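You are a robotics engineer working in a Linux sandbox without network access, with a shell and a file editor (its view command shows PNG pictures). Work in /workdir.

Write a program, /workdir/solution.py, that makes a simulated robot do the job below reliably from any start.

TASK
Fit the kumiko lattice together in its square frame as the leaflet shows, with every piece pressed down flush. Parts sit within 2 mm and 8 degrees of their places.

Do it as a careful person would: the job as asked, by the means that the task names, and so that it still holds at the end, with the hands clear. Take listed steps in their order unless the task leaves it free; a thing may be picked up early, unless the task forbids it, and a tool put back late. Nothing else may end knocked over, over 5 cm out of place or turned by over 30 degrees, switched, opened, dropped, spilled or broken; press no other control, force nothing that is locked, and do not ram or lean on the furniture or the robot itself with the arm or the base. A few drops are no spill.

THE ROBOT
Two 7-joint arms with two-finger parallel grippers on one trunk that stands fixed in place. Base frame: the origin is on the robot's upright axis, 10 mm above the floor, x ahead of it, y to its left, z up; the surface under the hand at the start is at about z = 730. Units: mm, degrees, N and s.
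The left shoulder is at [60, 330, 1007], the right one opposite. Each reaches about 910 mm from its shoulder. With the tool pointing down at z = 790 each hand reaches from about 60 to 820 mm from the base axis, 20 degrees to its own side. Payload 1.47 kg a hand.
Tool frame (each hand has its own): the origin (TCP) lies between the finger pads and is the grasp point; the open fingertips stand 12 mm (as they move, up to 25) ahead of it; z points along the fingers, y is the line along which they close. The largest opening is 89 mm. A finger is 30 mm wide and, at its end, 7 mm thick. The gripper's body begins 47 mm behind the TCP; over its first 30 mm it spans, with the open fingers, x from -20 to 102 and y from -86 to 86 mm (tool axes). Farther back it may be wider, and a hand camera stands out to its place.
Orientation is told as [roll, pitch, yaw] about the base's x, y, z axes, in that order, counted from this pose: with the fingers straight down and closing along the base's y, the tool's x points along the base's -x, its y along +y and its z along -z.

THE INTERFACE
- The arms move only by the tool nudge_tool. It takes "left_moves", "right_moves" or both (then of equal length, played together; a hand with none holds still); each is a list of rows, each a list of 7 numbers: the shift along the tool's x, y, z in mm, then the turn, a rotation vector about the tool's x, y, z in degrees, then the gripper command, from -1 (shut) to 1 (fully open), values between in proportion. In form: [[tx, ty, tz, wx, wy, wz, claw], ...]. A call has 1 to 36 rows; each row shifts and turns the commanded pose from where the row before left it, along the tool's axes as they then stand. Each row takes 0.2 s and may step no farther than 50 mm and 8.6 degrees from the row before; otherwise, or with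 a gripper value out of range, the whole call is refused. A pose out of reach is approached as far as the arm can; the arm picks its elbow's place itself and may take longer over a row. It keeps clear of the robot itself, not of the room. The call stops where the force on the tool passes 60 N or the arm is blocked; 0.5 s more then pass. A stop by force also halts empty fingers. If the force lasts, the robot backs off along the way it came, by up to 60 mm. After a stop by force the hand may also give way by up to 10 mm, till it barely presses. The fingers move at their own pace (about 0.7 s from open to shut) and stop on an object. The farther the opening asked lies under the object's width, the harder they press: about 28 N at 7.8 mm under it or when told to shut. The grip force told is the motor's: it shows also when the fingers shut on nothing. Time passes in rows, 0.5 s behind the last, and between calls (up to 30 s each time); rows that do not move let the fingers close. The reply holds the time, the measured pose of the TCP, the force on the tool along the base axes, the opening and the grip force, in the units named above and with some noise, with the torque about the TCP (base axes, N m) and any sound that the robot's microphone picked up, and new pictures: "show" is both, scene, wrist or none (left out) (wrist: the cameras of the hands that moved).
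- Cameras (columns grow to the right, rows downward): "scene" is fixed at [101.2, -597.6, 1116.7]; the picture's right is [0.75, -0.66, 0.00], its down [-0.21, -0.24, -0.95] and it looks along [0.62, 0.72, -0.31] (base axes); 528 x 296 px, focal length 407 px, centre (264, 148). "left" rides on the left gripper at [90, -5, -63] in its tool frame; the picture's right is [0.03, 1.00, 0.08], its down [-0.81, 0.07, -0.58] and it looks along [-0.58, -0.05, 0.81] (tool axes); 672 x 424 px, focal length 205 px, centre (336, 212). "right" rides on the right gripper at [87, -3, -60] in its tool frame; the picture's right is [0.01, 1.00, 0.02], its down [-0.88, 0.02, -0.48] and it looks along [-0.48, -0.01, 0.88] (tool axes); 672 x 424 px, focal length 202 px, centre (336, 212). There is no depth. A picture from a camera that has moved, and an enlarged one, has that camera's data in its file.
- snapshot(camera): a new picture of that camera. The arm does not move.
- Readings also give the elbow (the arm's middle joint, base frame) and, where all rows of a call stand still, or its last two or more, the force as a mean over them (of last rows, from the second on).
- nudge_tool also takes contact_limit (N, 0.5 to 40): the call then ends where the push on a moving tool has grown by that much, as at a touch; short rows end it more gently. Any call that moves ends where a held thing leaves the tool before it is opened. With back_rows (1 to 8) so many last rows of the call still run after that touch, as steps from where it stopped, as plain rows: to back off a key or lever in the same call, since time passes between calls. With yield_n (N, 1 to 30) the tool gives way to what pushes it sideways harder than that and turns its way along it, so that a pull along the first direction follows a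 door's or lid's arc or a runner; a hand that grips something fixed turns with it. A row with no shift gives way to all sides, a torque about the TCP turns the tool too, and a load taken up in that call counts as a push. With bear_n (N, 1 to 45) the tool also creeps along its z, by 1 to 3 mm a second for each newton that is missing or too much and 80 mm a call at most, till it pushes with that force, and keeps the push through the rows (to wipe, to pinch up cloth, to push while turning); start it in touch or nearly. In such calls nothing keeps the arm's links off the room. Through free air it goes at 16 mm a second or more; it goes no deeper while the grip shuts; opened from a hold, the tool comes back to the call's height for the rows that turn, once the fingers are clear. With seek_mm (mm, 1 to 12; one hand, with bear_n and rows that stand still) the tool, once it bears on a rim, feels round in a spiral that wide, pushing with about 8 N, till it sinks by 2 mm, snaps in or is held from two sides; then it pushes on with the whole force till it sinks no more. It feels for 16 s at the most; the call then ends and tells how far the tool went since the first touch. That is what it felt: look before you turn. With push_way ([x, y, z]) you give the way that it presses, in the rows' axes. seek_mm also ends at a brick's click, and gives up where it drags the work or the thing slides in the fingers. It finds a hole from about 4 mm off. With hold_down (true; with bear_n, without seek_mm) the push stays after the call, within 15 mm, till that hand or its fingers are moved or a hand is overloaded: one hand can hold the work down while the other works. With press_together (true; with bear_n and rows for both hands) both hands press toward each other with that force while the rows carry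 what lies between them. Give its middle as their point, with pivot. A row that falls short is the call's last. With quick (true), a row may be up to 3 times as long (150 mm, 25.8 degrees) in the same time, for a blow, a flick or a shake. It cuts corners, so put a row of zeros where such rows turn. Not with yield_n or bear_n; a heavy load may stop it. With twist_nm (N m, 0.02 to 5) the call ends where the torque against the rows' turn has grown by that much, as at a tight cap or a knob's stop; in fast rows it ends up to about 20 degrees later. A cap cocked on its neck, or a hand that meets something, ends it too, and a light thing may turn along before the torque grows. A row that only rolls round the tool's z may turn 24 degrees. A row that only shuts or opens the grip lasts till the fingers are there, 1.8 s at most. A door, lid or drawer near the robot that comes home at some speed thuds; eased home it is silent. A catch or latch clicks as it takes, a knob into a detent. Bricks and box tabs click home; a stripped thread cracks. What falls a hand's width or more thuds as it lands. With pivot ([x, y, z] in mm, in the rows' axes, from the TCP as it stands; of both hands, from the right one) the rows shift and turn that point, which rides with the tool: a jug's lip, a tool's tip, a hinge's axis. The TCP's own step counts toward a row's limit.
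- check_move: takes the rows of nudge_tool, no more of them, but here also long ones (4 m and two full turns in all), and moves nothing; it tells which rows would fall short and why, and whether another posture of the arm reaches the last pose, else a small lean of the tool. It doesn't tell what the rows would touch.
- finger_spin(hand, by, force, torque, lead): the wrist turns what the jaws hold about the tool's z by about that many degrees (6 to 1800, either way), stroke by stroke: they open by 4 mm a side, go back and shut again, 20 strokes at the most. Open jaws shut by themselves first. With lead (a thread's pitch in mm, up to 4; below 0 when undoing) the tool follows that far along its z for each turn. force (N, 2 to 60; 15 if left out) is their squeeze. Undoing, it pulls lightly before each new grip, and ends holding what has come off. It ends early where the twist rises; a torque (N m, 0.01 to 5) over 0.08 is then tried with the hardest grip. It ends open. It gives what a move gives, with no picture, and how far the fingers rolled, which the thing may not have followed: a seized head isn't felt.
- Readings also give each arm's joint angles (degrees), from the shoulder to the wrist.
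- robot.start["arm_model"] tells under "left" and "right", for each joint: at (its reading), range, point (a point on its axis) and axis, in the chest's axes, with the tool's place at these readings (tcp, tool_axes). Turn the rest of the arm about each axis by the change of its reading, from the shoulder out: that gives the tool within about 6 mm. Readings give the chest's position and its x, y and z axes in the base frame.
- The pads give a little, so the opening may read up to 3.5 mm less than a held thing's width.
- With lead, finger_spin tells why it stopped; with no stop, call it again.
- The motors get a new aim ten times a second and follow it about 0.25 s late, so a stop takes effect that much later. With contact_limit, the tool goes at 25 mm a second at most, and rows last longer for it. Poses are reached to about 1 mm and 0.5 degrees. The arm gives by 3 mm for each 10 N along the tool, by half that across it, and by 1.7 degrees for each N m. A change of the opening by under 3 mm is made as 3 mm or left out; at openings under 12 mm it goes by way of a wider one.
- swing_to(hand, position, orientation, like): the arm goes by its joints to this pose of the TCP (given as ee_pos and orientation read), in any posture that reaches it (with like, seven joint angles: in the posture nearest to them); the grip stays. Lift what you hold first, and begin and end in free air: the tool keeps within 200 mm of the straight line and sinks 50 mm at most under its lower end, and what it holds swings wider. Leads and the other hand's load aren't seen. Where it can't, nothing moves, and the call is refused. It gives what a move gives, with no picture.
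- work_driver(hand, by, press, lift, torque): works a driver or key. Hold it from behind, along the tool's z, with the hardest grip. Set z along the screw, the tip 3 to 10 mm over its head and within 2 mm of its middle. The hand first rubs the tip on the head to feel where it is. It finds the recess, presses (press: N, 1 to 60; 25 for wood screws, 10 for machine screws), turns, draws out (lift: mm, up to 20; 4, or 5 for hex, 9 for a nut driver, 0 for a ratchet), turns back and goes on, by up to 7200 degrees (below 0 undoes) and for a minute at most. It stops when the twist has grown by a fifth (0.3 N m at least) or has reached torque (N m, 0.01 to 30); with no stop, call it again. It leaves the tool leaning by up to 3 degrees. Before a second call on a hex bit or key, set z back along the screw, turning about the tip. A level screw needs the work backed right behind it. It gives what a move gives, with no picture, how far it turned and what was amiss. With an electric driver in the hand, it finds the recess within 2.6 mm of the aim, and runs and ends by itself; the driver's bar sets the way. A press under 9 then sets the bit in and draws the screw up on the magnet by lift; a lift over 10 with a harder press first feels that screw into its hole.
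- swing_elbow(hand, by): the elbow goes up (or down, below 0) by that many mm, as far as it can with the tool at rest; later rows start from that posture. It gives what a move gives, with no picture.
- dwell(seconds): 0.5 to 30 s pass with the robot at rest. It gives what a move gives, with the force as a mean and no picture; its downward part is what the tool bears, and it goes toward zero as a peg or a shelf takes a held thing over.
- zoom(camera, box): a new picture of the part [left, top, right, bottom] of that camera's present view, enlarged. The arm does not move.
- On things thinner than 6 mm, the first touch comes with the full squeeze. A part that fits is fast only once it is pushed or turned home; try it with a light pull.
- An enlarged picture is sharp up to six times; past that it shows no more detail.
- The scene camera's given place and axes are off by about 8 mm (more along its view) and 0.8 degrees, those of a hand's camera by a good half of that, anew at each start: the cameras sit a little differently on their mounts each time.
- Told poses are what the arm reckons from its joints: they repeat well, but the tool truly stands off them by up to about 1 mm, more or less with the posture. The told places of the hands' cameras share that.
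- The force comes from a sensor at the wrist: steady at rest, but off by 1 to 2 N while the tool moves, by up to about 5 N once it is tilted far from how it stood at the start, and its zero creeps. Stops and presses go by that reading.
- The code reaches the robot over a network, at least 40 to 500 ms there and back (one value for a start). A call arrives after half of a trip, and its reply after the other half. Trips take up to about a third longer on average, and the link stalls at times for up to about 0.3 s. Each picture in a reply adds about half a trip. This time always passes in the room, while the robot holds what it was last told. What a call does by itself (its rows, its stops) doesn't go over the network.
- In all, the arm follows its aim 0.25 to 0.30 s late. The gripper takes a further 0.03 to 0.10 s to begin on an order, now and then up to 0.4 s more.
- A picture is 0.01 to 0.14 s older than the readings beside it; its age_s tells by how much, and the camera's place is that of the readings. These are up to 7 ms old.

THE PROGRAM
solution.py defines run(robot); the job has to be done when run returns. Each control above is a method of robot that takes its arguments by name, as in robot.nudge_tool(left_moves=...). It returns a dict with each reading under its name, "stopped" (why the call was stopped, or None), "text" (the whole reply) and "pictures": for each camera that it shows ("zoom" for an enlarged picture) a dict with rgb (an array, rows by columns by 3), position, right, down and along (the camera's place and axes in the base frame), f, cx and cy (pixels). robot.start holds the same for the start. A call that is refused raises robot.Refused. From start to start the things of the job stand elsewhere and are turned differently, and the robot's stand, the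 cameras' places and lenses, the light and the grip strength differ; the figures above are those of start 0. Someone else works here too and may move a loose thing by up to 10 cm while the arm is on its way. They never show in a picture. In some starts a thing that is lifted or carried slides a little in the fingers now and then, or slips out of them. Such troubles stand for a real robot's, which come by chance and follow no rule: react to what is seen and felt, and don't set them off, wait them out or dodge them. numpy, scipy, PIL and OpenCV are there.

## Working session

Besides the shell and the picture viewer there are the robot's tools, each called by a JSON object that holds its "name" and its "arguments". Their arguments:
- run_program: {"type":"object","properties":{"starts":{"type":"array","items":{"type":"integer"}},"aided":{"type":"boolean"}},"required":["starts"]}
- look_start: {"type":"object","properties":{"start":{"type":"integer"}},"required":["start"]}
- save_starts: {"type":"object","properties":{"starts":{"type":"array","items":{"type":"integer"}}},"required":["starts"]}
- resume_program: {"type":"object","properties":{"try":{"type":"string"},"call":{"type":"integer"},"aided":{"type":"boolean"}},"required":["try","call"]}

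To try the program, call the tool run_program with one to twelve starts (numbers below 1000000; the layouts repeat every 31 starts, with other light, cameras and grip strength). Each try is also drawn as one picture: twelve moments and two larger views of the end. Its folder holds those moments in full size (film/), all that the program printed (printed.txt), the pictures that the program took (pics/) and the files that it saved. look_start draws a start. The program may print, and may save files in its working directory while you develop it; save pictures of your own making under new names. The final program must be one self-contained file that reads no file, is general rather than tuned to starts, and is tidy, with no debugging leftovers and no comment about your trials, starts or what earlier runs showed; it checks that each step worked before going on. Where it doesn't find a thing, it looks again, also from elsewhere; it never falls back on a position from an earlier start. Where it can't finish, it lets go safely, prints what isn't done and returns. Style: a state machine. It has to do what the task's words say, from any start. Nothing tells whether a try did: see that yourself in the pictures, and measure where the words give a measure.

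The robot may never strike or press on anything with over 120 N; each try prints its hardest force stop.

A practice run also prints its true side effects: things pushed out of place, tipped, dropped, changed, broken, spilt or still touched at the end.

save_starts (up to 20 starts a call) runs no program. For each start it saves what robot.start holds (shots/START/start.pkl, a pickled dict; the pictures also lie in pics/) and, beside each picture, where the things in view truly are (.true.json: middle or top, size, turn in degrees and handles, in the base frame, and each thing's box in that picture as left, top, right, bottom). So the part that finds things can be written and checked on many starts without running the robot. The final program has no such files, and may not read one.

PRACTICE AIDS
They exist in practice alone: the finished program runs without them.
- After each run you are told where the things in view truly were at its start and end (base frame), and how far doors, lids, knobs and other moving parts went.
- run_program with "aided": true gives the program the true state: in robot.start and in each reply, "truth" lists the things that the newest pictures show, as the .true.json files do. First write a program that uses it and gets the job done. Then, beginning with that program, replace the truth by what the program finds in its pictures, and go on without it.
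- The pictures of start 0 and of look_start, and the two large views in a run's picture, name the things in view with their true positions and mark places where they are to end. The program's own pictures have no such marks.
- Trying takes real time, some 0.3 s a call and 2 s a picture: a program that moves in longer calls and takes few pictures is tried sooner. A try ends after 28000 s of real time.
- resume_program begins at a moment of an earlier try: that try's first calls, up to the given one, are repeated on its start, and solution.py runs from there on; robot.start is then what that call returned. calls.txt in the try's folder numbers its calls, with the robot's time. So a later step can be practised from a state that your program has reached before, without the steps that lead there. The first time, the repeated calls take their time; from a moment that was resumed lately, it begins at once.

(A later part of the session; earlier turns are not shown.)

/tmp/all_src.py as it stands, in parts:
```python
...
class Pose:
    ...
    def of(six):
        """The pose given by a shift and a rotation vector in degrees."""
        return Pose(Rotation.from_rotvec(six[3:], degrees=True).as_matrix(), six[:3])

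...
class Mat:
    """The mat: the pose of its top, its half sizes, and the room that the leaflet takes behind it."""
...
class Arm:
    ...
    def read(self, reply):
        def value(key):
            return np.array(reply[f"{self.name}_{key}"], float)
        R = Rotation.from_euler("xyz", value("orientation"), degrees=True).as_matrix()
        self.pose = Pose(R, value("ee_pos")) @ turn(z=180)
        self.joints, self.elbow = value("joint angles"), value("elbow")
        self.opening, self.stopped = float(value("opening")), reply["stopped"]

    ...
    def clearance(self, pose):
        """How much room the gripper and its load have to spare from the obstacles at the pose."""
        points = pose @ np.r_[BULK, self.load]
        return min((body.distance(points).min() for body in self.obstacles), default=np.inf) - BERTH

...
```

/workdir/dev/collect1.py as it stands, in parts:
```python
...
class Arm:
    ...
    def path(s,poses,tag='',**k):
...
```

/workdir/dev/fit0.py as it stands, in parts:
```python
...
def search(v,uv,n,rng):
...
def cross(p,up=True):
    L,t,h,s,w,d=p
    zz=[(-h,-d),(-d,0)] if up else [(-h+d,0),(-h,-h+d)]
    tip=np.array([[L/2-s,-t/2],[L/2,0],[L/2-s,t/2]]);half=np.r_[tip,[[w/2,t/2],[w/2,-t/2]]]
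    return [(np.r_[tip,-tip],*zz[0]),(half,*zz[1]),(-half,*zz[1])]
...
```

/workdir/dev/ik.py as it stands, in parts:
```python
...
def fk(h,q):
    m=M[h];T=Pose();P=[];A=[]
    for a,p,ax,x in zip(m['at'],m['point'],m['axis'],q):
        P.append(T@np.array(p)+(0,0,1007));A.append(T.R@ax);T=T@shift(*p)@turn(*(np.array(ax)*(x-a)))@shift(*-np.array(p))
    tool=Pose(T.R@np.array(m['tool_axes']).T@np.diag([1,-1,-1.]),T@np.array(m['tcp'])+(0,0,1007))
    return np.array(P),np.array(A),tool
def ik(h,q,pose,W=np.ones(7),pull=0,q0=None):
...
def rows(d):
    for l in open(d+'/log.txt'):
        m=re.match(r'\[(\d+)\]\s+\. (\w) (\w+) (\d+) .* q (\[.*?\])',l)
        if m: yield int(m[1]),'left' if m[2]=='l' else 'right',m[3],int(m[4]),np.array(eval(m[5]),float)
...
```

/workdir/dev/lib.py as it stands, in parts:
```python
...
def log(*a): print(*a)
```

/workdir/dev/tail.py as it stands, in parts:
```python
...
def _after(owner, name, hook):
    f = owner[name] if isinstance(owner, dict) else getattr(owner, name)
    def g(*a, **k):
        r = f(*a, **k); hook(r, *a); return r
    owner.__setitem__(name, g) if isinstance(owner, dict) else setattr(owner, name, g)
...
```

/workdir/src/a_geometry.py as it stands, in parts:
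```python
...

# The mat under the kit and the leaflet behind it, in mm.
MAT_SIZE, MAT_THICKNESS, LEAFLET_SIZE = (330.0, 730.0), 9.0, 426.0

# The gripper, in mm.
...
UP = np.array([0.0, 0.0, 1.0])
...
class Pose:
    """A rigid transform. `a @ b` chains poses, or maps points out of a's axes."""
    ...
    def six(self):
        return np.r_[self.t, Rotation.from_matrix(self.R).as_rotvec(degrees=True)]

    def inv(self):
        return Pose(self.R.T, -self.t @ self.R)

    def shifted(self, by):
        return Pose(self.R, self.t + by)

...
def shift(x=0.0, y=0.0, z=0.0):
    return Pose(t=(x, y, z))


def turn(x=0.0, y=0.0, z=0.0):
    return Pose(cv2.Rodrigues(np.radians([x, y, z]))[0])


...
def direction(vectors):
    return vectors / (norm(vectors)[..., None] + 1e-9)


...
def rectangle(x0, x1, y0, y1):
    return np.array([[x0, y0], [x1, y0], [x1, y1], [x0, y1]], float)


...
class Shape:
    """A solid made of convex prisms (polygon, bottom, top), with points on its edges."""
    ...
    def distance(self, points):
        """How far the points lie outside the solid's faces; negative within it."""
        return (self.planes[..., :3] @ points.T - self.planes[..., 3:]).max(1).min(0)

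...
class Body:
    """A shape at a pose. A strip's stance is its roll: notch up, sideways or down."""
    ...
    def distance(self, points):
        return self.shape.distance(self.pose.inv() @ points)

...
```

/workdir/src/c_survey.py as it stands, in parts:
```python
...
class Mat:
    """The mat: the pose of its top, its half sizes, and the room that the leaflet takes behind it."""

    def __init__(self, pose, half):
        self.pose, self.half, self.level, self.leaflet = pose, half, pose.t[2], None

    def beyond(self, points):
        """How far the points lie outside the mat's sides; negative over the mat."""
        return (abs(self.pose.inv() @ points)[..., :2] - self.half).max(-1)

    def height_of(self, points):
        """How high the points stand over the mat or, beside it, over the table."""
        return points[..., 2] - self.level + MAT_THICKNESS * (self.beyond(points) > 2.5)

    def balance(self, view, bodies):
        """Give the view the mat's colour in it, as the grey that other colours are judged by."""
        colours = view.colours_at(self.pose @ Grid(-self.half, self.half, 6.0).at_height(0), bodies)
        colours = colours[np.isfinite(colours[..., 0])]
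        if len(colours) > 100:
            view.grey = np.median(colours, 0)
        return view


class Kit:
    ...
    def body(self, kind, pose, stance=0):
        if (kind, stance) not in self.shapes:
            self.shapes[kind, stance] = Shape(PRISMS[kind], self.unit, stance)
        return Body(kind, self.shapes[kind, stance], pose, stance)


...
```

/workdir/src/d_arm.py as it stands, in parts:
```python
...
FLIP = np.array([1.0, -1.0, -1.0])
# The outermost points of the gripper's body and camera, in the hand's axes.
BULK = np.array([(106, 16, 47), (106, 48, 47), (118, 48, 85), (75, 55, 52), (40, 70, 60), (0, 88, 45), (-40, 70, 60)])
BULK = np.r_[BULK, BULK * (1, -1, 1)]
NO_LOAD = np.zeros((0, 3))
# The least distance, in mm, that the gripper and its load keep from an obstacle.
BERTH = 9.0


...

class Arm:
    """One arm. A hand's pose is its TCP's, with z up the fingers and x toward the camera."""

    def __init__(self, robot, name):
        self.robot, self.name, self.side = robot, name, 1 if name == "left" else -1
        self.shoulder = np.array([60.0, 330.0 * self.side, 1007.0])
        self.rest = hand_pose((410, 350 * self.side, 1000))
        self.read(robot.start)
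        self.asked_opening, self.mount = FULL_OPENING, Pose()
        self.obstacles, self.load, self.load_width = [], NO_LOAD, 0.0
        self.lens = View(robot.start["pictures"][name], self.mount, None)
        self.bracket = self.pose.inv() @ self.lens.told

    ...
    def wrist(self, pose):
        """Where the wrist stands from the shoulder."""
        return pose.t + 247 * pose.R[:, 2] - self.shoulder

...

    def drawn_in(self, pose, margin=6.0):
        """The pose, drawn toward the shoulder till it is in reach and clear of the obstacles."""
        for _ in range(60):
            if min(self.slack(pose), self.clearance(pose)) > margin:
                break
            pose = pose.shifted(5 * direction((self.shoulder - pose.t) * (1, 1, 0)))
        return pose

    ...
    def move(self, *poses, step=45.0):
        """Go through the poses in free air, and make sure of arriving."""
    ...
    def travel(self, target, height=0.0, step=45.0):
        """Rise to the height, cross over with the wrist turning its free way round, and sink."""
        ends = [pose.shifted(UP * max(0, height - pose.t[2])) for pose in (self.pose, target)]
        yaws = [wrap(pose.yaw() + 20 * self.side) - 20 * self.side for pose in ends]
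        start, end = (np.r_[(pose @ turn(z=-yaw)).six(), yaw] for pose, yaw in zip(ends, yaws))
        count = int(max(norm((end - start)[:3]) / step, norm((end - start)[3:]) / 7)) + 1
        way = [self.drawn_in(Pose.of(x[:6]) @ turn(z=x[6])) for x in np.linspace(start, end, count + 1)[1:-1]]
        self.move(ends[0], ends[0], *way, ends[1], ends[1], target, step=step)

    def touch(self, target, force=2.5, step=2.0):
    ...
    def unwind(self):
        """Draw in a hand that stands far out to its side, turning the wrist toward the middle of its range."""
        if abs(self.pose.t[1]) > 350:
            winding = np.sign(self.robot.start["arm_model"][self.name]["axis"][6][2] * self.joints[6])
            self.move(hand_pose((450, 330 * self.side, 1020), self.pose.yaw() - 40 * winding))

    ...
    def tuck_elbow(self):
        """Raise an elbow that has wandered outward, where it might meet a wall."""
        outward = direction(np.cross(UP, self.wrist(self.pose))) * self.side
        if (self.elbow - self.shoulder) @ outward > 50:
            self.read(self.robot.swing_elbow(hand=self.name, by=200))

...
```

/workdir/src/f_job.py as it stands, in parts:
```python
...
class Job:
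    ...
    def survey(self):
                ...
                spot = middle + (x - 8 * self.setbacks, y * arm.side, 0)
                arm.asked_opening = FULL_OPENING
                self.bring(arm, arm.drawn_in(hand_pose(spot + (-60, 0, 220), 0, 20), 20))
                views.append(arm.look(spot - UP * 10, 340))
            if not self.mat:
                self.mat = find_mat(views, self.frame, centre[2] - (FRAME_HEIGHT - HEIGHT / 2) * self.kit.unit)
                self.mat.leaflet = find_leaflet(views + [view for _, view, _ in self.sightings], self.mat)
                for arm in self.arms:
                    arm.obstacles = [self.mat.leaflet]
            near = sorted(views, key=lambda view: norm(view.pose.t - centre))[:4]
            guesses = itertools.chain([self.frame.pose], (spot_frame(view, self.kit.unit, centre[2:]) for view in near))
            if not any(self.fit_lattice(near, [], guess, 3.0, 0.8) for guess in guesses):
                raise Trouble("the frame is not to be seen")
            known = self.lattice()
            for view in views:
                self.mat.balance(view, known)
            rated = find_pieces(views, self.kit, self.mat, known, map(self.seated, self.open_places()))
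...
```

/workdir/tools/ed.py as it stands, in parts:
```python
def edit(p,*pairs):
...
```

View /workdir/view/a.png

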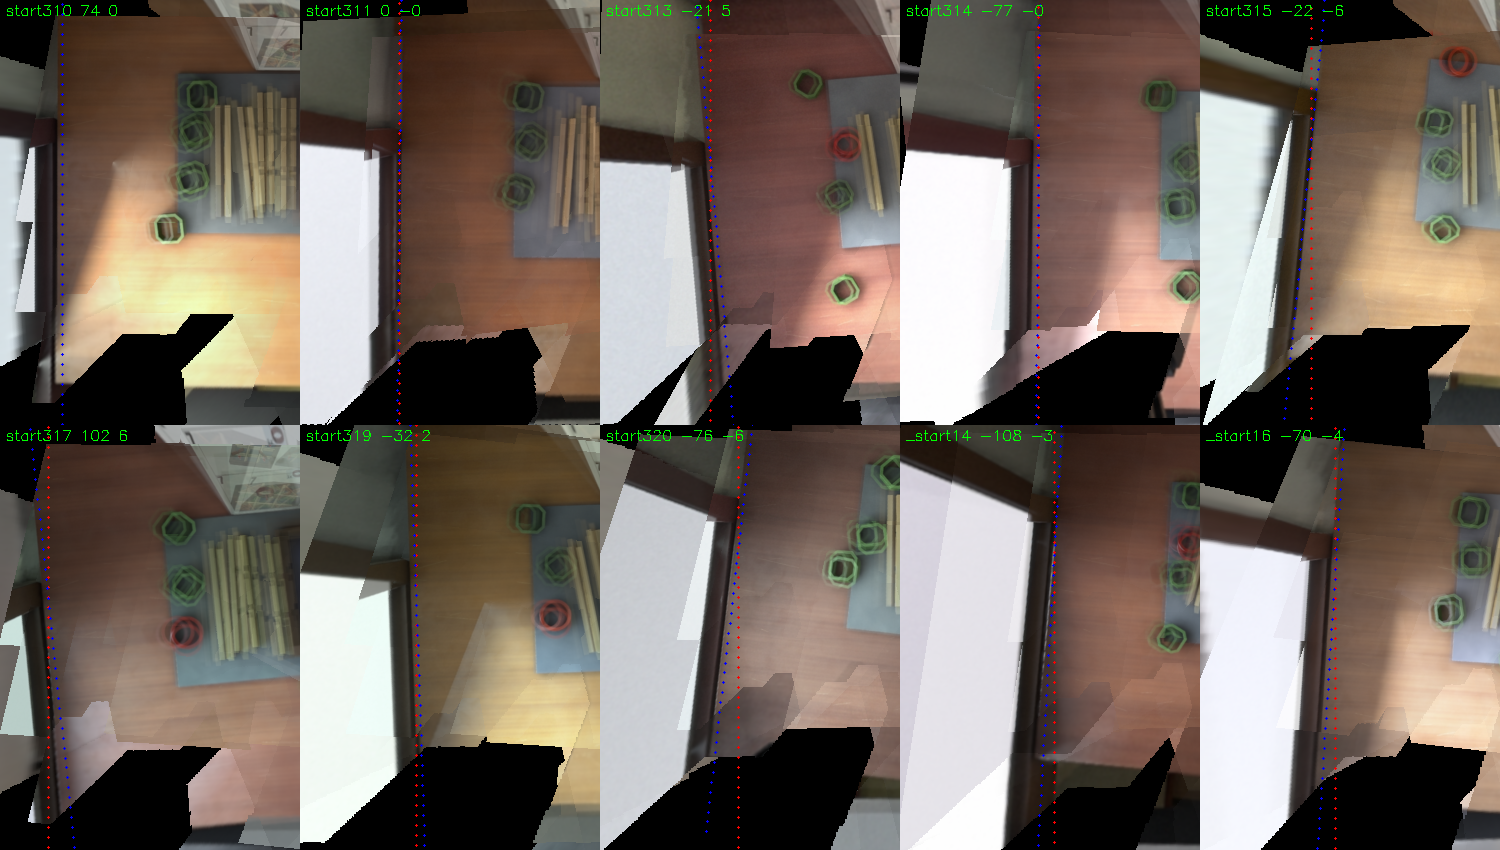

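```bash
cd /workdir; cp -r src /tmp/src_v3; python3 - <<'E'
import sys; sys.path.insert(0,'tools')
from ed import edit
edit('src/a_geometry.py',
('''# The mat under the kit and the leaflet behind it, in mm.
MAT_SIZE, MAT_THICKNESS, LEAFLET_SIZE = (330.0, 730.0), 9.0, 426.0
''','''# The mat under the kit, the leaflet behind it, and the table, which ends at a wall on the left; in mm.
MAT_SIZE, MAT_THICKNESS, LEAFLET_SIZE, TABLE_LENGTH = (330.0, 730.0), 9.0, 426.0, 1200.0
'''))
edit('src/c_survey.py',
('''    """The mat: the pose of its top, its half sizes, and the room that the leaflet takes behind it."""
''','''    """The mat in the table's middle: the pose of its top, its half sizes, and the leaflet and wall beside it."""
'''),
('''        self.pose, self.half, self.level, self.leaflet = pose, half, pose.t[2], None
''','''        self.pose, self.half, self.level, self.leaflet = pose, half, pose.t[2], None

    def wall(self):
        return Body("wall", Shape([(rectangle(-900, 600, TABLE_LENGTH / 2, TABLE_LENGTH), -100, 900)]), self.pose)
'''))
edit('src/f_job.py',('arm.obstacles = [self.mat.leaflet]','arm.obstacles = [self.mat.leaflet, self.mat.wall()]'))
edit('src/d_arm.py',
('''# The outermost points of the gripper's body and camera, in the hand's axes.
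BULK = np.array([(106, 16, 47), (106, 48, 47), (118, 48, 85), (75, 55, 52), (40, 70, 60), (0, 88, 45), (-40, 70, 60)])
''','''# The outermost points of the gripper's body, its camera and the wrist, in the hand's axes.
BULK = np.array([(106, 16, 47), (106, 48, 47), (118, 48, 85), (75, 55, 52), (40, 70, 60), (0, 88, 45), (-40, 70, 60),
                 (45, 45, 250), (0, 80, 250), (-75, 55, 280)])
'''),
('''# The least distance, in mm, that the gripper and its load keep from an obstacle.
BERTH = 9.0
''','''# The least distance, in mm, that the gripper and its load keep from an obstacle, and the like for the elbow's axis.
BERTH, ELBOW_BERTH = 9.0, 160.0
'''),
('''class Arm:
''','''def turn_joints(points, axes, angles):
    """The points and axes of an arm's joints, once each joint has turned by its angle."""
    link, joints = Pose(), []
    for point, axis, angle in zip(np.array(points), np.array(axes), angles):
        joints.append((link @ point, link.R @ axis))
        link = link @ shift(*point) @ turn(*axis * angle) @ shift(*-point)
    return np.array(joints).transpose(1, 0, 2)


class Arm:
'''),
('''        self.shoulder = np.array([60.0, 330.0 * self.side, 1007.0])
''','''        self.model, self.shoulder = robot.start["arm_model"][name], np.array([60.0, 330.0 * self.side, 1007.0])
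'''),
('''    def drawn_in(self''','''    def splay(self, elbow, pose):
        """How far the elbow stands out to its side of the upright plane through shoulder and wrist."""
        return (elbow - self.shoulder) @ direction(np.cross(UP, self.wrist(pose))) * self.side

    def free_run(self, poses):
        """How many of the poses the arm passes, by the least motion of its joints, before its elbow nears a wall."""
        points, axes = turn_joints(self.model["point"], self.model["axis"], self.joints - self.model["at"])
        points = points - points[0] + self.shoulder
        for count, (start, end) in enumerate(zip([self.pose, *poses], poses)):
            jacobian = np.c_[np.radians(np.cross(axes, start.t - points)), axes].T
            motion = np.r_[end.t - start.t, (end @ start.inv()).six()[3:]]
            points, axes = turn_joints(points, axes, np.linalg.pinv(jacobian) @ motion)
            near = any(body.distance(points[3:4]) < ELBOW_BERTH for body in self.obstacles)
            if near and self.splay(points[3], end) > 60:
                return count
        return len(poses)

    def drawn_in(self'''),
('''        """Rise to the height, cross over with the wrist turning its free way round, and sink."""
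''','''        """Rise to the height, cross over with the wrist turning its free way round, and sink.

        Wherever the elbow nears a wall, the hand halts for it to be tucked in.
        """
'''),
('''        self.move(ends[0], ends[0], *way, ends[1], ends[1], target, step=step)
''','''        way = [ends[0], ends[0], *way, ends[1]]
        while (count := self.free_run(way)) < len(way):
            self.move(*way[:count], way[count].shifted(UP * 20), step=step)
            self.tuck_elbow()
            way = way[count + 1:]
        self.move(*way, ends[1], target, step=step)
'''),
('''np.sign(self.robot.start["arm_model"][self.name]["axis"][6][2] * self.joints[6])''','''np.sign(self.model["axis"][6][2] * self.joints[6])'''),
('''        outward = direction(np.cross(UP, self.wrist(self.pose))) * self.side
        if (self.elbow - self.shoulder) @ outward > 50:
''','''        if self.splay(self.elbow, self.pose) > 50:
'''))
E
cat build.sh final.sh dev/mkresume.py dev/resume.py; python3 --version
```

```text
#!/bin/sh
cd /workdir; cat src/[a-y]_*.py dev/tail.py "$@" > solution.py; python -m py_compile solution.py && wc -l solution.py
python tools/lint.py
#!/bin/sh
cd /workdir; cat src/[a-y]_*.py > solution.py; python tools/lint.py; wc -l solution.py; md5sum solution.py
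# mkresume.py RUN ndone -> dev/resume.py (dev hook: restores calibration and progress, begins with recover)
from y1 import *
d='/workdir/runs/'+sys.argv[1];n=int(sys.argv[2]);kit,fr,mat,_=survey_of(d);R=runviews(d)
M={r['hand']:r['mount'].tolist() for r in R}
L=[l for l in open(d+'/log.txt') if l[0]=='[' and int(l[1:].split(']')[0])<=n]
done=[a.split('inspect ')[1].strip() for a,b in zip(*[[l for l in L if '] STATE' in l][k:] for k in (0,1)]) if 'STATE inspect' in a and 'choose' in b]
open('resume.py','w').write(f'''

def unfold(self):
    self.kit = Kit({kit.unit}); self.frame = self.kit.body('frame', Pose.of(np.array({fr.pose.six().tolist()}))); self.home = self.frame.pose.t
    self.mat = Mat(Pose.of(np.array({mat.pose.six().tolist()})), np.array({mat.half.tolist()}))
    self.mat.leaflet = Body('leaflet', Shape([(rectangle(-3, 80, -216, 216), -3, 426)]), Pose.of(np.array({mat.leaflet.pose.six().tolist()})))
    for a in self.arms: a.mount = Pose.of(np.array({M}[a.name])); a.obstacles = [self.mat.leaflet]
    P = leaflet_places(self.kit.unit); self.done = [p for p in P if p.name in {done}]; self.todo = [p for p in P if p.name not in {done}]
    log('cal', self.kit.unit * 206, self.frame.pose.six())
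    return self.recover
Job.unfold = unfold
_run2 = run
def run(robot):
    robot.start.setdefault('pictures', {{}})
    for h in ('left', 'right'): robot.start['pictures'][h] = robot.snapshot(camera=h)['pictures'][h]
    _run2(robot)
''');print(done)


def unfold(self):
    self.kit = Kit(1.032988619481302); self.frame = self.kit.body('frame', Pose.of(np.array([623.43, 34.04, 758.25, 0.0, 0.0, -8.240000000000002]))); self.home = self.frame.pose.t
    self.mat = Mat(Pose.of(np.array([681.990222946838, 26.849708739096297, 739.6562048493365, 0.0, 0.0, -7.0])), np.array([169.0, 370.0]))
    self.mat.leaflet = Body('leaflet', Shape([(rectangle(-12, 80, -225, 225), -12, 426)]), Pose.of(np.array([863.4908648193534, -9.975677502574474, 730.6562048493365, 1.7916622037734509, 29.094997471068382, -6.895054274133608])))
    for a in self.arms: a.mount = Pose.of(np.array({'left': [1.184416242887878, 4.209506610864871, 7.986173598834433, 0.08786658776444863, 0.29111892710102877, -0.3939112596828057], 'right': [0.9721682278498041, -2.282251205759613, -3.1622646020942695, -0.010957859121626733, 0.18230595011906647, 0.03141462768077406]}[a.name])); a.obstacles = [self.mat.leaflet]
    P = leaflet_places(self.kit.unit); self.done = [p for p in P if p.name in ['far long bar', 'near long bar', 'left long bar', 'right long bar', 'far left lower cross piece', 'far right lower cross piece', 'near left lower cross piece', 'near right lower cross piece', 'far left upper cross piece', 'far right upper cross piece', 'near left upper cross piece', 'near right upper cross piece', 'far diamond', 'near diamond', 'left diamond']]; self.todo = [p for p in P if p.name not in ['far long bar', 'near long bar', 'left long bar', 'right long bar', 'far left lower cross piece', 'far right lower cross piece',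 'near left lower cross piece', 'near right lower cross piece', 'far left upper cross piece', 'far right upper cross piece', 'near left upper cross piece', 'near right upper cross piece', 'far diamond', 'near diamond', 'left diamond']]
    log('cal', self.kit.unit * 206, self.frame.pose.six())
    return self.recover
Job.unfold = unfold
_run2 = run
def run(robot):
    robot.start.setdefault('pictures', {})
    for h in ('left', 'right'): robot.start['pictures'][h] = robot.snapshot(camera=h)['pictures'][h]
    _run2(robot)
Python 3.13.15
```

```bash
cd /workdir/dev; sed -i "s/a.obstacles = \[self.mat.leaflet\]/a.obstacles = [self.mat.leaflet, self.mat.wall()]/; s/^    robot.start.setdefault('pictures', {{}})/    robot.start.setdefault('pictures', {{}}); robot.start.setdefault('arm_model', {pickle.load(open('\/workdir\/shots\/1\/start.pkl','rb'))['arm_model']})/" mkresume.py; grep -n "obstacles" *.py | cut -c1-170; cat > ik4.py <<'E'
from ik import *
S=pickle.load(open('/workdir/shots/5/start.pkl','rb'))
class Rb: start=S
A={h:Arm(Rb,h) for h in ('left','right')}
for d in sorted(sum((glob.glob('/workdir/runs/'+a+'*') for a in sys.argv[1:]),[])):
    t=open(d+'/log.txt').read()
    m=re.search(r"mat \[(.*?)\]",t);m=np.array(m[1].split(),float) if m else np.array(re.search(r"cal \S+ \[(.*?)\]",t)[1].split(),float)
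    w=Mat(Pose.of(m),np.array([165,365])).wall();last={};hits=[];T=0;N=0;cl=1e9
    for n,h,k,c,q in rows(d):
        a=A[h];a.obstacles=[w];cl=min(cl,a.clearance(fk(h,q)[2])) if n>30 else cl
        if k=='nudge' and c>=6 and h in last and n>30:
            a.joints=last[h];a.pose=fk(h,last[h])[2];W=way(a.pose,fk(h,q)[2],a.side);t0=time.time();f=a.free_run(W);T+=time.time()-t0;N+=1
            if f<len(W):
                p=last[h]
                for x in W[:f+1]: p=ik(h,p,x)
                hits.append((n,f,len(W),round(w.distance(fk(h,p)[0][3:4])[0])))
        last[h]=q
    print(d[-12:],hits,'ms %.0f'%(1000*T/N),'min clearance %.0f'%cl)
E
python3 ik4.py 020_start249 020_start250 022 026 036 037
```

```text
k2.py:10:        a.obstacles=[mat.leaflet];c1=a.clearance(hand);a.obstacles=[true];c2=a.clearance(hand)
k4.py:11:for a in arms: a.obstacles=[L]
k5.py:7:    for a in arms: a.obstacles=[mat.leaflet]
mkresume.py:13:    for a in self.arms: a.mount = Pose.of(np.array({M}[a.name])); a.obstacles = [self.mat.leaflet, self.mat.wall()]
resume.py:7:    for a in self.arms: a.mount = Pose.of(np.array({'left': [1.184416242887878, 4.209506610864871, 7.986173598834433, 0.08786658776444863, 0.29111892710102877
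u8.py:11:    for a in arms: a.obstacles=[mat.leaflet]
y3.py:23:    for a in arms: a.obstacles=[mat.leaflet]
z11.py:8:    for a in arms: a.obstacles=[mat.leaflet]
z9.py:12:for a in arms: a.obstacles=[mat.leaflet]
020_start249 [] ms 3 min clearance 126
020_start250 [(297, 15, 17, 164), (303, 0, 5, 152), (304, 0, 9, 117), (1054, 8, 10, 166), (1060, 0, 4, 157), (1061, 0, 9, 123)] ms 4 min clearance 73
/022_start12 [] ms 3 min clearance 87
/022_start13 [] ms 3 min clearance 102
/022_start14 [(325, 4, 11, 165)] ms 3 min clearance 61
/022_start15 [] ms 3 min clearance 92
/022_start16 [] ms 3 min clearance 80
/022_start17 [] ms 3 min clearance 73
/026_start43 [] ms 3 min clearance 70
/026_start45 [(325, 16, 19, 159), (331, 0, 5, 154)] ms 4 min clearance 57
/026_start46 [(898, 8, 11, 154), (905, 1, 12, 152)] ms 3 min clearance 71
/026_start47 [] ms 3 min clearance 80
/036_start52 [] ms 3 min clearance 84
/036_start59 [] ms 3 min clearance 58
037_start310 [] ms 3 min clearance 96
037_start311 [] ms 3 min clearance 141
037_start312 [] ms 3 min clearance 131
037_start313 [] ms 3 min clearance 33
037_start314 [] ms 3 min clearance 80
037_start315 [] ms 3 min clearance 134
037_start316 [] ms 3 min clearance 51
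037_start317 [] ms 3 min clearance 114
037_start318 [(461, 13, 16, 179), (465, 1, 3, 160)] ms 3 min clearance 118
037_start319 [(482, 6, 9, 110), (483, 0, 3, 65), (484, 0, 14, 71)] ms 3 min clearance -2
037_start320 [] ms 3 min clearance 64
037_start321 [] ms 3 min clearance 118
```

```bash
cd /workdir; python3 - <<'E'
import sys; sys.path.insert(0,'tools')
from ed import edit
edit('src/d_arm.py',
('''            self.move(*way[:count], way[count].shifted(UP * 20), step=step)
            self.tuck_elbow()
            way = way[count + 1:]
''','''            halt = max(count - 1, 0)
            self.move(*way[:halt], way[halt].shifted(UP * 20), step=step)
            self.tuck_elbow()
            way = way[halt + 1:]
'''))
E
sed -i 's/a.obstacles=\[mat.leaflet\]/a.obstacles=[mat.leaflet,mat.wall()]/' dev/y3.py dev/k5.py dev/z11.py
cat >> dev/tail.py <<'E'
_after(Arm, 'free_run', lambda r, s, poses: r < len(poses) and log('NOTE halt', r, len(poses), 'elbow gap %.0f' % s.obstacles[1].distance(s.elbow[None])[0]))
E
cat dev/inject.py; cat dev/y3.py | head -50
```

```text
# ======================= development: drop pieces on purpose to exercise the recovery
_carry = Job.carry; _DROP = dict(seen=set(), rng=None, now=False); _PDROP = 0.3
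def carry(self):
    if _DROP['rng'] is None: _DROP['rng'] = np.random.default_rng(int(abs(sum(self.robot.start['left_ee_pos'])) * 10))
    k = len(self.done)
    _DROP['now'] = k not in _DROP['seen'] and _DROP['rng'].random() < _PDROP
    _DROP['seen'].add(k); _DROP['w'] = self.arm.load_width
    return _carry(self)
Job.carry = carry
_ga = _Spy.__getattr__
def _ga2(s, n):
    f = _ga(s, n)
    def g(**k):
        key = [a for a in k if 'moves' in a]
        if n == 'nudge_tool' and _DROP['now'] and k[key[0]][0][6] == -1:
            _DROP['now'] = False; rows = k[key[0]]; i = int(_DROP['rng'].integers(3, max(4, len(rows) - 4)))
            rows = [list(r) for r in rows[:i + 2]]
            for r in rows[i:]: r[6] = 2 * (_DROP['w'] + 10) / 88.8 - 1
            f(**{key[0]: rows}); log('NOTE inject')
            return f(**{key[0]: [[0, 0, 0, 0, 0, 0, -1]]})
        return f(**k)
    return g
_Spy.__getattr__ = _ga2
# planner coverage on (jittered) layouts: y3.py seed0 seed1
from lay import *
class A(Arm):
    def __init__(s,n): s.name=n;s.load=np.zeros((0,3));s.side=1 if n=='left' else -1;s.shoulder=np.array([60.,330*s.side,1007])
arms=[A('left'),A('right')]
def desc(p):
    if isinstance(p,Shove): return 'SHOVE %s%d %s w%s t%d c%.1f'%(p.piece.kind[0],p.piece.stance,p.arm.name[0].upper(),p.way[:2].round(),p.hand.tilt(),p.cost)
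    g=p.grasp;ro=norm(((p.piece.pose@turn(z=p.pick.spin)@g.hand).inv()@p.pick.hand).six()[3:]);return '%s l%d d%d m%d%s c%.1f'%(p.arm.name[0].upper(),round(g.hand.tilt()),g.depth,g.middle[0],' r%.0f'%ro if ro>1 else '',p.cost)
def scene(seed):
    d=f'/workdir/runs/010_start{124+seed%12}';u,fr,mo=pickle.load(open(d+'/cal.pkl','rb'));kit=Kit(u);fr=kit.body('frame',Pose.of(fr))
    mp,half,P=pickle.load(open(d+'/found.pkl','rb'));mat=Mat(Pose.of(mp),half);loose=[kit.body(k,Pose.of(p),st) for k,st,p in P]
    rng=np.random.default_rng(seed)
    for b in loose*2 if seed>=12 else []:
        if b.pose.tilt()>3: continue
        for _ in range(6):
            old=b.pose;b.pose=old.shifted([*rng.normal(0,10,2),0])@turn(z=rng.normal(0,2.5 if b.kind=='bar' else 8))
            if all(gap(b.outline(),o.outline())>1.5 for o in [fr]+loose if o is not b) and (mat.beyond(b.pose.t)<-6 if mat.beyond(old.t)<0 else mat.beyond(b.pose@b.shape.vertices).min()>1): break
            b.pose=old
    return kit,mat,fr,loose
if __name__=='__main__':
 for seed in range(int(sys.argv[1]),int(sys.argv[2])):
    kit,mat,fr,loose=scene(seed);lat=[fr];home=fr.pose.t;out=[];t=time.time()
    for a in arms: a.obstacles=[mat.leaflet,mat.wall()]
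    for place in leaflet_places(kit.unit):
        c=[p for p in loose if (p.kind,p.stance)==(place.kind,place.stance)];goal=fr.pose@place.pose;o=[];show=False
        for _ in range(4):
            p=Planner(arms,mat,home,lat,loose,[]).next_move(c,goal)
            if not p: break
            show|=p.cost>5
            if isinstance(p,Shove):
                for b in lat if p.piece is fr else [p.piece]: b.pose=b.pose.shifted(p.way*(1-SHOVE_RUN_UP/norm(p.way)))
                goal=fr.pose@place.pose;o.append(desc(p));p=None;continue
            ds=desc(p);w=(p.target.t-p.piece.pose.t)[:2].round();p.piece.pose=p.target
            if norm(p.target.t-goal.t)<1: o.append(ds);break
            o.append(('NUDGE %s '%w if p.then=='nudge' else 'RELAY ')+ds);p=None;show=True
        q=p.piece if p else c[0]
        if not p: o.append('FAIL');show=True;cv2.imwrite(f'/tmp/fail{seed}.png',top(lat[:1]+loose,mat,f'{seed} {place.name}'));q.pose=goal
        if show: out.append(''.join(w[0] for w in place.name.split())+': '+' > '.join(o))
        loose.remove(q);lat.append(q)
    print(seed,'%.0fs'%(time.time()-t),' | '.join(out),flush=True)
```

```bash
cd /workdir/dev; python3 mkresume.py 037_start319 481 | cut -c1-80; python3 - <<'E'
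s=open('resume.py').read()
s=s.replace("    return self.recover","    self.loose=[self.kit.body('ring',shift(616.8,288.1,760.6))]; self.surveyed=True\n    return self.choose")
open('resume.py','w').write(s)
E
cd ..; ./build.sh dev/resume.py
```

```text
['far long bar', 'near long bar', 'left long bar', 'right long bar', 'far left l
1944 solution.py
LINT ok
```

{"name": "resume_program", "arguments": {"try": "037_start319", "call": 481}}

```text
start 319: the program ran to its end; ended at 1071 s after 30 calls; force stops 0; side effects: none; picture: runs/038_start319/film.png
truly, at the start (base frame, mm): lattice frame middle [682.0, -31.0, 766.0], turned -88.0 degrees; long bar middle [679.0, 113.0, 760.0], turned 5.0 degrees; long bar middle [665.0, 158.0, 760.0], turned 1.0 degrees; long bar middle [684.0, 190.0, 760.0], turned -169.0 degrees; long bar middle [652.0, 225.0, 760.0], turned -169.0 degrees; cross piece middle [733.0, -172.0, 760.0], turned -177.0 degrees; cross piece middle [729.0, -241.0, 760.0], turned 60.0 degrees; cross piece middle [648.0, -381.0, 760.0], turned 5.0 degrees; cross piece middle [806.0, -308.0, 760.0], turned -39.0 degrees; cross piece middle [623.0, -172.0, 760.0], turned -174.0 degrees; cross piece middle [627.0, -230.0, 760.0], turned -177.0 degrees; cross piece middle [640.0, -260.0, 760.0], turned -176.0 degrees; cross piece middle [634.0, -288.0, 760.0], turned -179.0 degrees; green diamond middle [464.0, 59.0, 752.0], turned 33.0 degrees; green diamond middle [773.0, -358.0, 760.0], turned 69.0 degrees; green diamond middle [714.0, 278.0, 760.0], turned -7.0 degrees
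truly, at the end (base frame, mm): lattice frame middle [682.0, -31.0, 766.0], turned -88.0 degrees; long bar middle [647.0, -33.0, 772.0], turned 92.0 degrees; long bar middle [717.0, -30.0, 772.0], turned 92.0 degrees; long bar middle [684.0, -66.0, 772.0], turned -178.0 degrees; long bar middle [681.0, 4.0, 772.0], turned -178.0 degrees; cross piece middle [610.0, 36.0, 772.0], turned 137.0 degrees; cross piece middle [754.0, -98.0, 772.0], turned -43.0 degrees; cross piece middle [749.0, 41.0, 772.0], turned 47.0 degrees; cross piece middle [616.0, -103.0, 772.0], turned 47.0 degrees; cross piece middle [616.0, -103.0, 772.0], turned 136.0 degrees; cross piece middle [749.0, 41.0, 772.0], turned 137.0 degrees; cross piece middle [754.0, -98.0, 772.0], turned -132.0 degrees; cross piece middle [611.0, 36.0, 772.0], turned -133.0 degrees; green diamond middle [752.0, -29.0, 772.0], turned 92.0 degrees; green diamond middle [679.0, 39.0, 772.0], turned 92.0 degrees; green diamond middle [613.0, -34.0, 772.0], turned 2.0 degrees
The lattice is complete.
```

```bash
cd /workdir; head -24 runs/038_start319/log.txt | sed 's/F \[.*g [0-9.]* //' | cut -c1-170; grep -n -E "STATE|plan|found|NOTE" runs/020_start250/log.txt | awk -F'[][]' '$2>255 && $2<312' | cut -c1-170;  grep -n -E "STATE|plan|found|NOTE" runs/026_start45/log.txt | awk -F'[][]' '$2>290 && $2<335' | cut -c1-170
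```

```text
[0] cal 237.843616431091 [681.92 -31.1  772.1    0.     0.     2.05]
[0] STATE choose None
[0] STATE approach ring
[0] plan L l50 d15 m0 c5.0 op 67.7 at [616.8 288.1 760.6   0.    0.    0. ]
[1]   . l nudge 22  t 1018.0 [613.6, 282.6, 813.7] [0.2, 50.1, -119.8] q [63, 39, -48, 118, -41, 34, 118] ey159  
[2]     fit refit ring 1 moved [ 0.07 -0.04 -0.18 -0.03  0.03  0.38] sup 0.57
[2]     fit refit ring 1 moved [ 0.11 -0.16 -0.19 -2.05 -0.51  0.38] sup 0.60
[2] RES seen 0.57
[2] STATE grasp ring
[3]   . l nudge 2  t 1019.9 [613.7, 282.3, 809.0] [0.3, 50.1, -119.3] q [62, 40, -48, 117, -40, 34, 118] ey156  
[4]   . l nudge 3 {'contact_limit': 3.0} t 1021.3 [614.2, 282.2, 797.1] [-0.6, 50.1, -120.0] q [61, 42, -47, 116, -40, 33, 118] ey153  
[5]   . l nudge 10 {'contact_limit': 3.0} t 1024.2 [614.1, 283.1, 778.6] [-0.1, 49.7, -119.9] q [60, 44, -46, 116, -40, 31, 120] ey147  
[6]   . l nudge 2  t 1026.2 [613.9, 282.8, 778.9] [-0.1, 49.7, -119.9] q [61, 44, -46, 116, -40, 31, 120] ey147  
[7]   . l nudge 4  t 1027.8 [614.0, 282.9, 787.2] [-0.1, 49.7, -119.9] q [61, 43, -47, 117, -40, 32, 119] ey151  
[7] STATE carry ring
[8]   . l nudge 25  t 1033.7 [677.2, -27.7, 825.0] [-0.4, 50.3, 136.8] q [13, 46, 9, 102, -43, -19, 21] ey264  
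[9]   . l nudge 3 {'contact_limit': 2.5} t 1035.2 [678.3, -26.8, 813.6] [-0.2, 49.8, 137.0] q [14, 48, 9, 101, -42, -19, 20] ey262  
[9] STATE line_up ring
[11]     fit fit_lattice frame 17 moved [ 0.21 -0.1   0.18  0.02 -0.18  0.19] sup 0.66
[11]     fit line_up ring 1 moved [ 0.03 -0.35  0.52  0.03 -0.16  0.06] sup 0.59
[11]     fit line_up ring 1 moved [ 0.02 -0.34  3.53  0.03 -0.22  0.05] sup 0.59
[11] held vs plan [-0.45 -0.35  0.76  0.03 -0.16  0.06] off [-0.02  0.36 23.67  0.03  0.15 -0.03]
[11] STATE let_in ring
[12]   . l nudge 4  t 1038.4 [677.9, -27.4, 810.8] [0.6, 49.9, 137.6] q [13, 48, 10, 101, -43, -19, 20] ey264  
345:[259] found 14 [('c', 180, 0.64), ('c', 180, 0.62), ('c', 180, 0.56)] [('b', 90, 0.29), ('c', 90, 0.16)]
346:[259] STATE choose right long bar
347:[259] STATE approach right long bar
348:[259] plan L l0 d6 m0 c1.6 op 25.6 at [689.7 216.  750.9  -0.   -0.   -1.3]
355:[261] STATE grasp right long bar
361:[266] STATE relay right long bar
364:[268] STATE set_down right long bar
368:[271] STATE choose right long bar
369:[271] STATE approach right long bar
370:[271] plan R l0 d6 m0 c1.4 op 25.6 at [411.5  12.4 741.8  -0.   -0.  -90. ]
379:[275] STATE grasp right long bar
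385:[280] STATE relay right long bar
388:[282] STATE set_down right long bar
392:[285] STATE choose right long bar
393:[285] STATE approach right long bar
394:[285] plan R l0 d6 m-42 c1.8 op 25.6 at [411.5 102.4 741.8   0.    0.   90. ]
401:[287] STATE choose right long bar
402:[287] STATE approach right long bar
403:[287] plan L l0 d6 m-42 c2.3 op 25.6 at [411.2 102.9 742.7  -0.   -0.  -89.9]
412:[291] STATE grasp right long bar
418:[296] STATE hand_over right long bar
426:[303] STATE choose right long bar
427:[303] STATE relay right long bar
432:[307] STATE set_down right long bar
436:[310] STATE choose right long bar
437:[310] STATE survey right long bar
403:[294] STATE recover right long bar
409:[299] STATE choose right long bar
410:[299] STATE survey right long bar
422:[317] found 14 [('c', 180, 0.6), ('c', 180, 0.58), ('b', 90, 0.53)] [('c', 180, 0.36), ('c', 180, 0.24)]
423:[317] STATE choose right long bar
424:[317] STATE approach right long bar
425:[317] plan L l0 d7 m-42 c1.7 op 25.6 at [419.2 -32.4 740.1   0.    0.   70.1]
432:[319] STATE grasp right long bar
438:[324] STATE hand_over right long bar
446:[331] STATE choose right long bar
447:[331] STATE relay right long bar
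```

```bash
cd /workdir/dev; python3 mkresume.py 020_start250 285 | cut -c1-80; cd ..; ./build.sh dev/resume.py
```

```text
['far long bar', 'near long bar', 'left long bar']
1943 solution.py
LINT ok
```

{"name": "resume_program", "arguments": {"try": "020_start250", "call": 285}}

```text
start 250: the program ran to its end; ended at 1572 s after 489 calls; force stops 0; side effects: none; picture: runs/039_start250/film.png
truly, at the start (base frame, mm): lattice frame middle [606.0, -27.0, 760.0], turned -93.0 degrees; long bar middle [657.0, 126.0, 755.0], turned 3.0 degrees; long bar middle [611.0, 165.0, 755.0], turned -1.0 degrees; long bar middle [607.0, 201.0, 755.0], turned 7.0 degrees; long bar middle [623.0, 241.0, 755.0], turned 0.0 degrees; cross piece middle [654.0, -167.0, 755.0], turned -166.0 degrees; cross piece middle [662.0, -207.0, 755.0], turned -9.0 degrees; cross piece middle [746.0, -233.0, 755.0], turned -128.0 degrees; cross piece middle [730.0, -312.0, 755.0], turned -113.0 degrees; cross piece middle [558.0, -165.0, 755.0], turned -151.0 degrees; cross piece middle [564.0, -201.0, 755.0], turned 0.0 degrees; cross piece middle [542.0, -249.0, 755.0], turned -132.0 degrees; cross piece middle [551.0, -293.0, 755.0], turned -128.0 degrees; green diamond middle [467.0, 252.0, 755.0], turned 58.0 degrees; green diamond middle [571.0, 295.0, 755.0], turned -144.0 degrees; green diamond middle [681.0, 289.0, 755.0], turned 122.0 degrees
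truly, at the end (base frame, mm): lattice frame middle [607.0, -27.0, 760.0], turned -93.0 degrees; long bar middle [638.0, -28.0, 765.0], turned 87.0 degrees; long bar middle [576.0, -26.0, 765.0], turned -93.0 degrees; long bar middle [608.0, 5.0, 765.0], turned -2.0 degrees; long bar middle [605.0, -58.0, 765.0], turned 177.0 degrees; cross piece middle [546.0, 39.0, 765.0], turned 132.0 degrees; cross piece middle [672.0, 32.0, 765.0], turned 42.0 degrees; cross piece middle [541.0, -86.0, 765.0], turned -138.0 degrees; cross piece middle [667.0, -92.0, 765.0], turned -48.0 degrees; cross piece middle [541.0, -86.0, 765.0], turned 133.0 degrees; cross piece middle [547.0, 38.0, 765.0], turned 42.0 degrees; cross piece middle [667.0, -92.0, 765.0], turned -137.0 degrees; cross piece middle [672.0, 32.0, 765.0], turned -47.0 degrees; green diamond middle [544.0, -24.0, 765.0], turned 178.0 degrees; green diamond middle [669.0, -29.0, 765.0], turned -93.0 degrees; green diamond middle [609.0, 36.0, 765.0], turned 177.0 degrees
Setback in line_up: letting the piece in did not succeed
The lattice is complete.
```

```bash
cd /workdir; grep -n -E "NOTE|TROUBLE|hand_over|wiggle" runs/039_start250/log.txt | cut -c1-150; grep -A22 "STATE hand_over" runs/039_start250/log.txt | sed 's/F \[.*g [0-9.]* //' | cut -c1-170
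```

```text
37:[30] STATE hand_over None
38:[30] NOTE halt 10 17 elbow gap 258
41:[32] NOTE halt 6 7 elbow gap 248
342:[223] RES wiggle 1.6 from 16.1
430:[270] RES wiggle 1.6 from 13.6
473:[294] RES wiggle 1.6 from 13.9
518:[320] RES wiggle 1.6 from 14.9
643:[390] RES wiggle 1.6 from 14.5
645:[391] RES wiggle 2.0 from 14.6
647:[392] RES wiggle 2.5 from 14.4
657:[396] RES wiggle 1.6 from 14.6
659:[397] RES wiggle 2.0 from 14.7
661:[398] RES wiggle 2.5 from 14.7
671:[402] RES wiggle 1.6 from 14.6
673:[403] RES wiggle 2.0 from 15.1
675:[404] RES wiggle 2.5 from 14.8
679:[405] TROUBLE letting the piece in did not succeed
798:[485] NOTE review [0.92 0.97 0.97 0.99]
[30] STATE hand_over None
[30] NOTE halt 10 17 elbow gap 258
[31]   . l nudge 12  t 729.3 [480.7, 36.3, 853.4] [18.4, -15.8, -140.5] q [-42, 37, 73, 128, -25, 31, 86] ey419  
[32]   . l swing 0  t 730.8 [480.4, 36.3, 853.4] [18.4, -15.7, -140.5] q [-20, 17, 51, 129, 16, 30, 57] ey333  
[32] NOTE halt 6 7 elbow gap 248
[33]   . l nudge 7  t 732.8 [532.2, 19.1, 863.2] [41.8, -4.4, -175.4] q [-36, 39, 65, 122, 12, 25, 14] ey411  
[34]   . l swing 0  t 734.2 [532.1, 19.0, 864.2] [41.7, -4.4, -175.4] q [-14, 24, 41, 119, 45, 33, -9] ey335  
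[35]   . l nudge 4  t 735.5 [540.0, 16.2, 844.3] [45.0, 0.4, 179.7] q [-17, 30, 43, 118, 47, 30, -20] ey347  
[36]   . r nudge 13  t 739.1 [587.4, -77.5, 904.1] [-44.8, 0.4, 179.6] q [8, 21, 5, 109, 56, 53, -24] ey-302  
[37]   . r nudge 3  t 740.3 [587.3, -34.1, 862.2] [-44.8, 0.4, 179.6] q [12, 27, 7, 107, 59, 47, -25] ey-287  
[38]   . r nudge 10 {'contact_limit': 4.0} t 742.9 [587.7, -13.5, 842.3] [-45.3, 0.4, 179.7] q [13, 31, 9, 106, 61, 44, -26] ey-279  
[39]   . r nudge 2  t 744.2 [588.0, -13.7, 842.1] [-45.2, 0.4, 179.7] q [13, 31, 9, 106, 61, 44, -26] ey-279  
[40]   . l nudge 2  t 745.4 [540.2, 16.9, 845.0] [45.0, 0.5, 179.8] q [-17, 30, 43, 118, 47, 30, -20] ey347  
[41]   . l nudge 7  t 747.4 [540.2, 79.8, 908.3] [45.0, 0.5, 179.8] q [-26, 17, 43, 120, 48, 45, -20] ey351  
[41] STATE choose None
[41] STATE relay None
[42]   . l nudge 13  t 750.6 [520.0, 220.5, 979.8] [0.1, 0.0, -179.9] q [-25, 0, 38, 115, 0, 65, 14] ey318  
[43]   . l swing 0  t 752.1 [409.7, 350.5, 1000.0] [0.0, -0.1, 180.0] q [-4, -24, 0, 135, 0, 69, -4] ey325  
[44]   . r nudge 12  t 755.2 [591.0, 131.2, 800.0] [0.0, -0.1, -180.0] q [47, 61, -12, 51, 12, 68, 36] ey-131  
[45]   . r nudge 4 {'contact_limit': 2.5} t 756.6 [591.5, 132.1, 785.7] [0.0, -0.2, -180.0] q [47, 63, -12, 51, 12, 67, 36] ey-131  
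[45] STATE set_down None
[46]   . r nudge 13 {'contact_limit': 2.5} t 758.9 [592.3, 131.6, 774.3] [0.2, 0.3, -180.0] q [47, 63, -12, 52, 12, 66, 36] ey-130 S 9 (right hand): TOUCH;  
[47]   . r nudge 2  t 760.1 [592.3, 131.6, 774.3] [0.2, 0.3, -180.0] q [47, 63, -12, 52, 12, 66, 36] ey-130  
```

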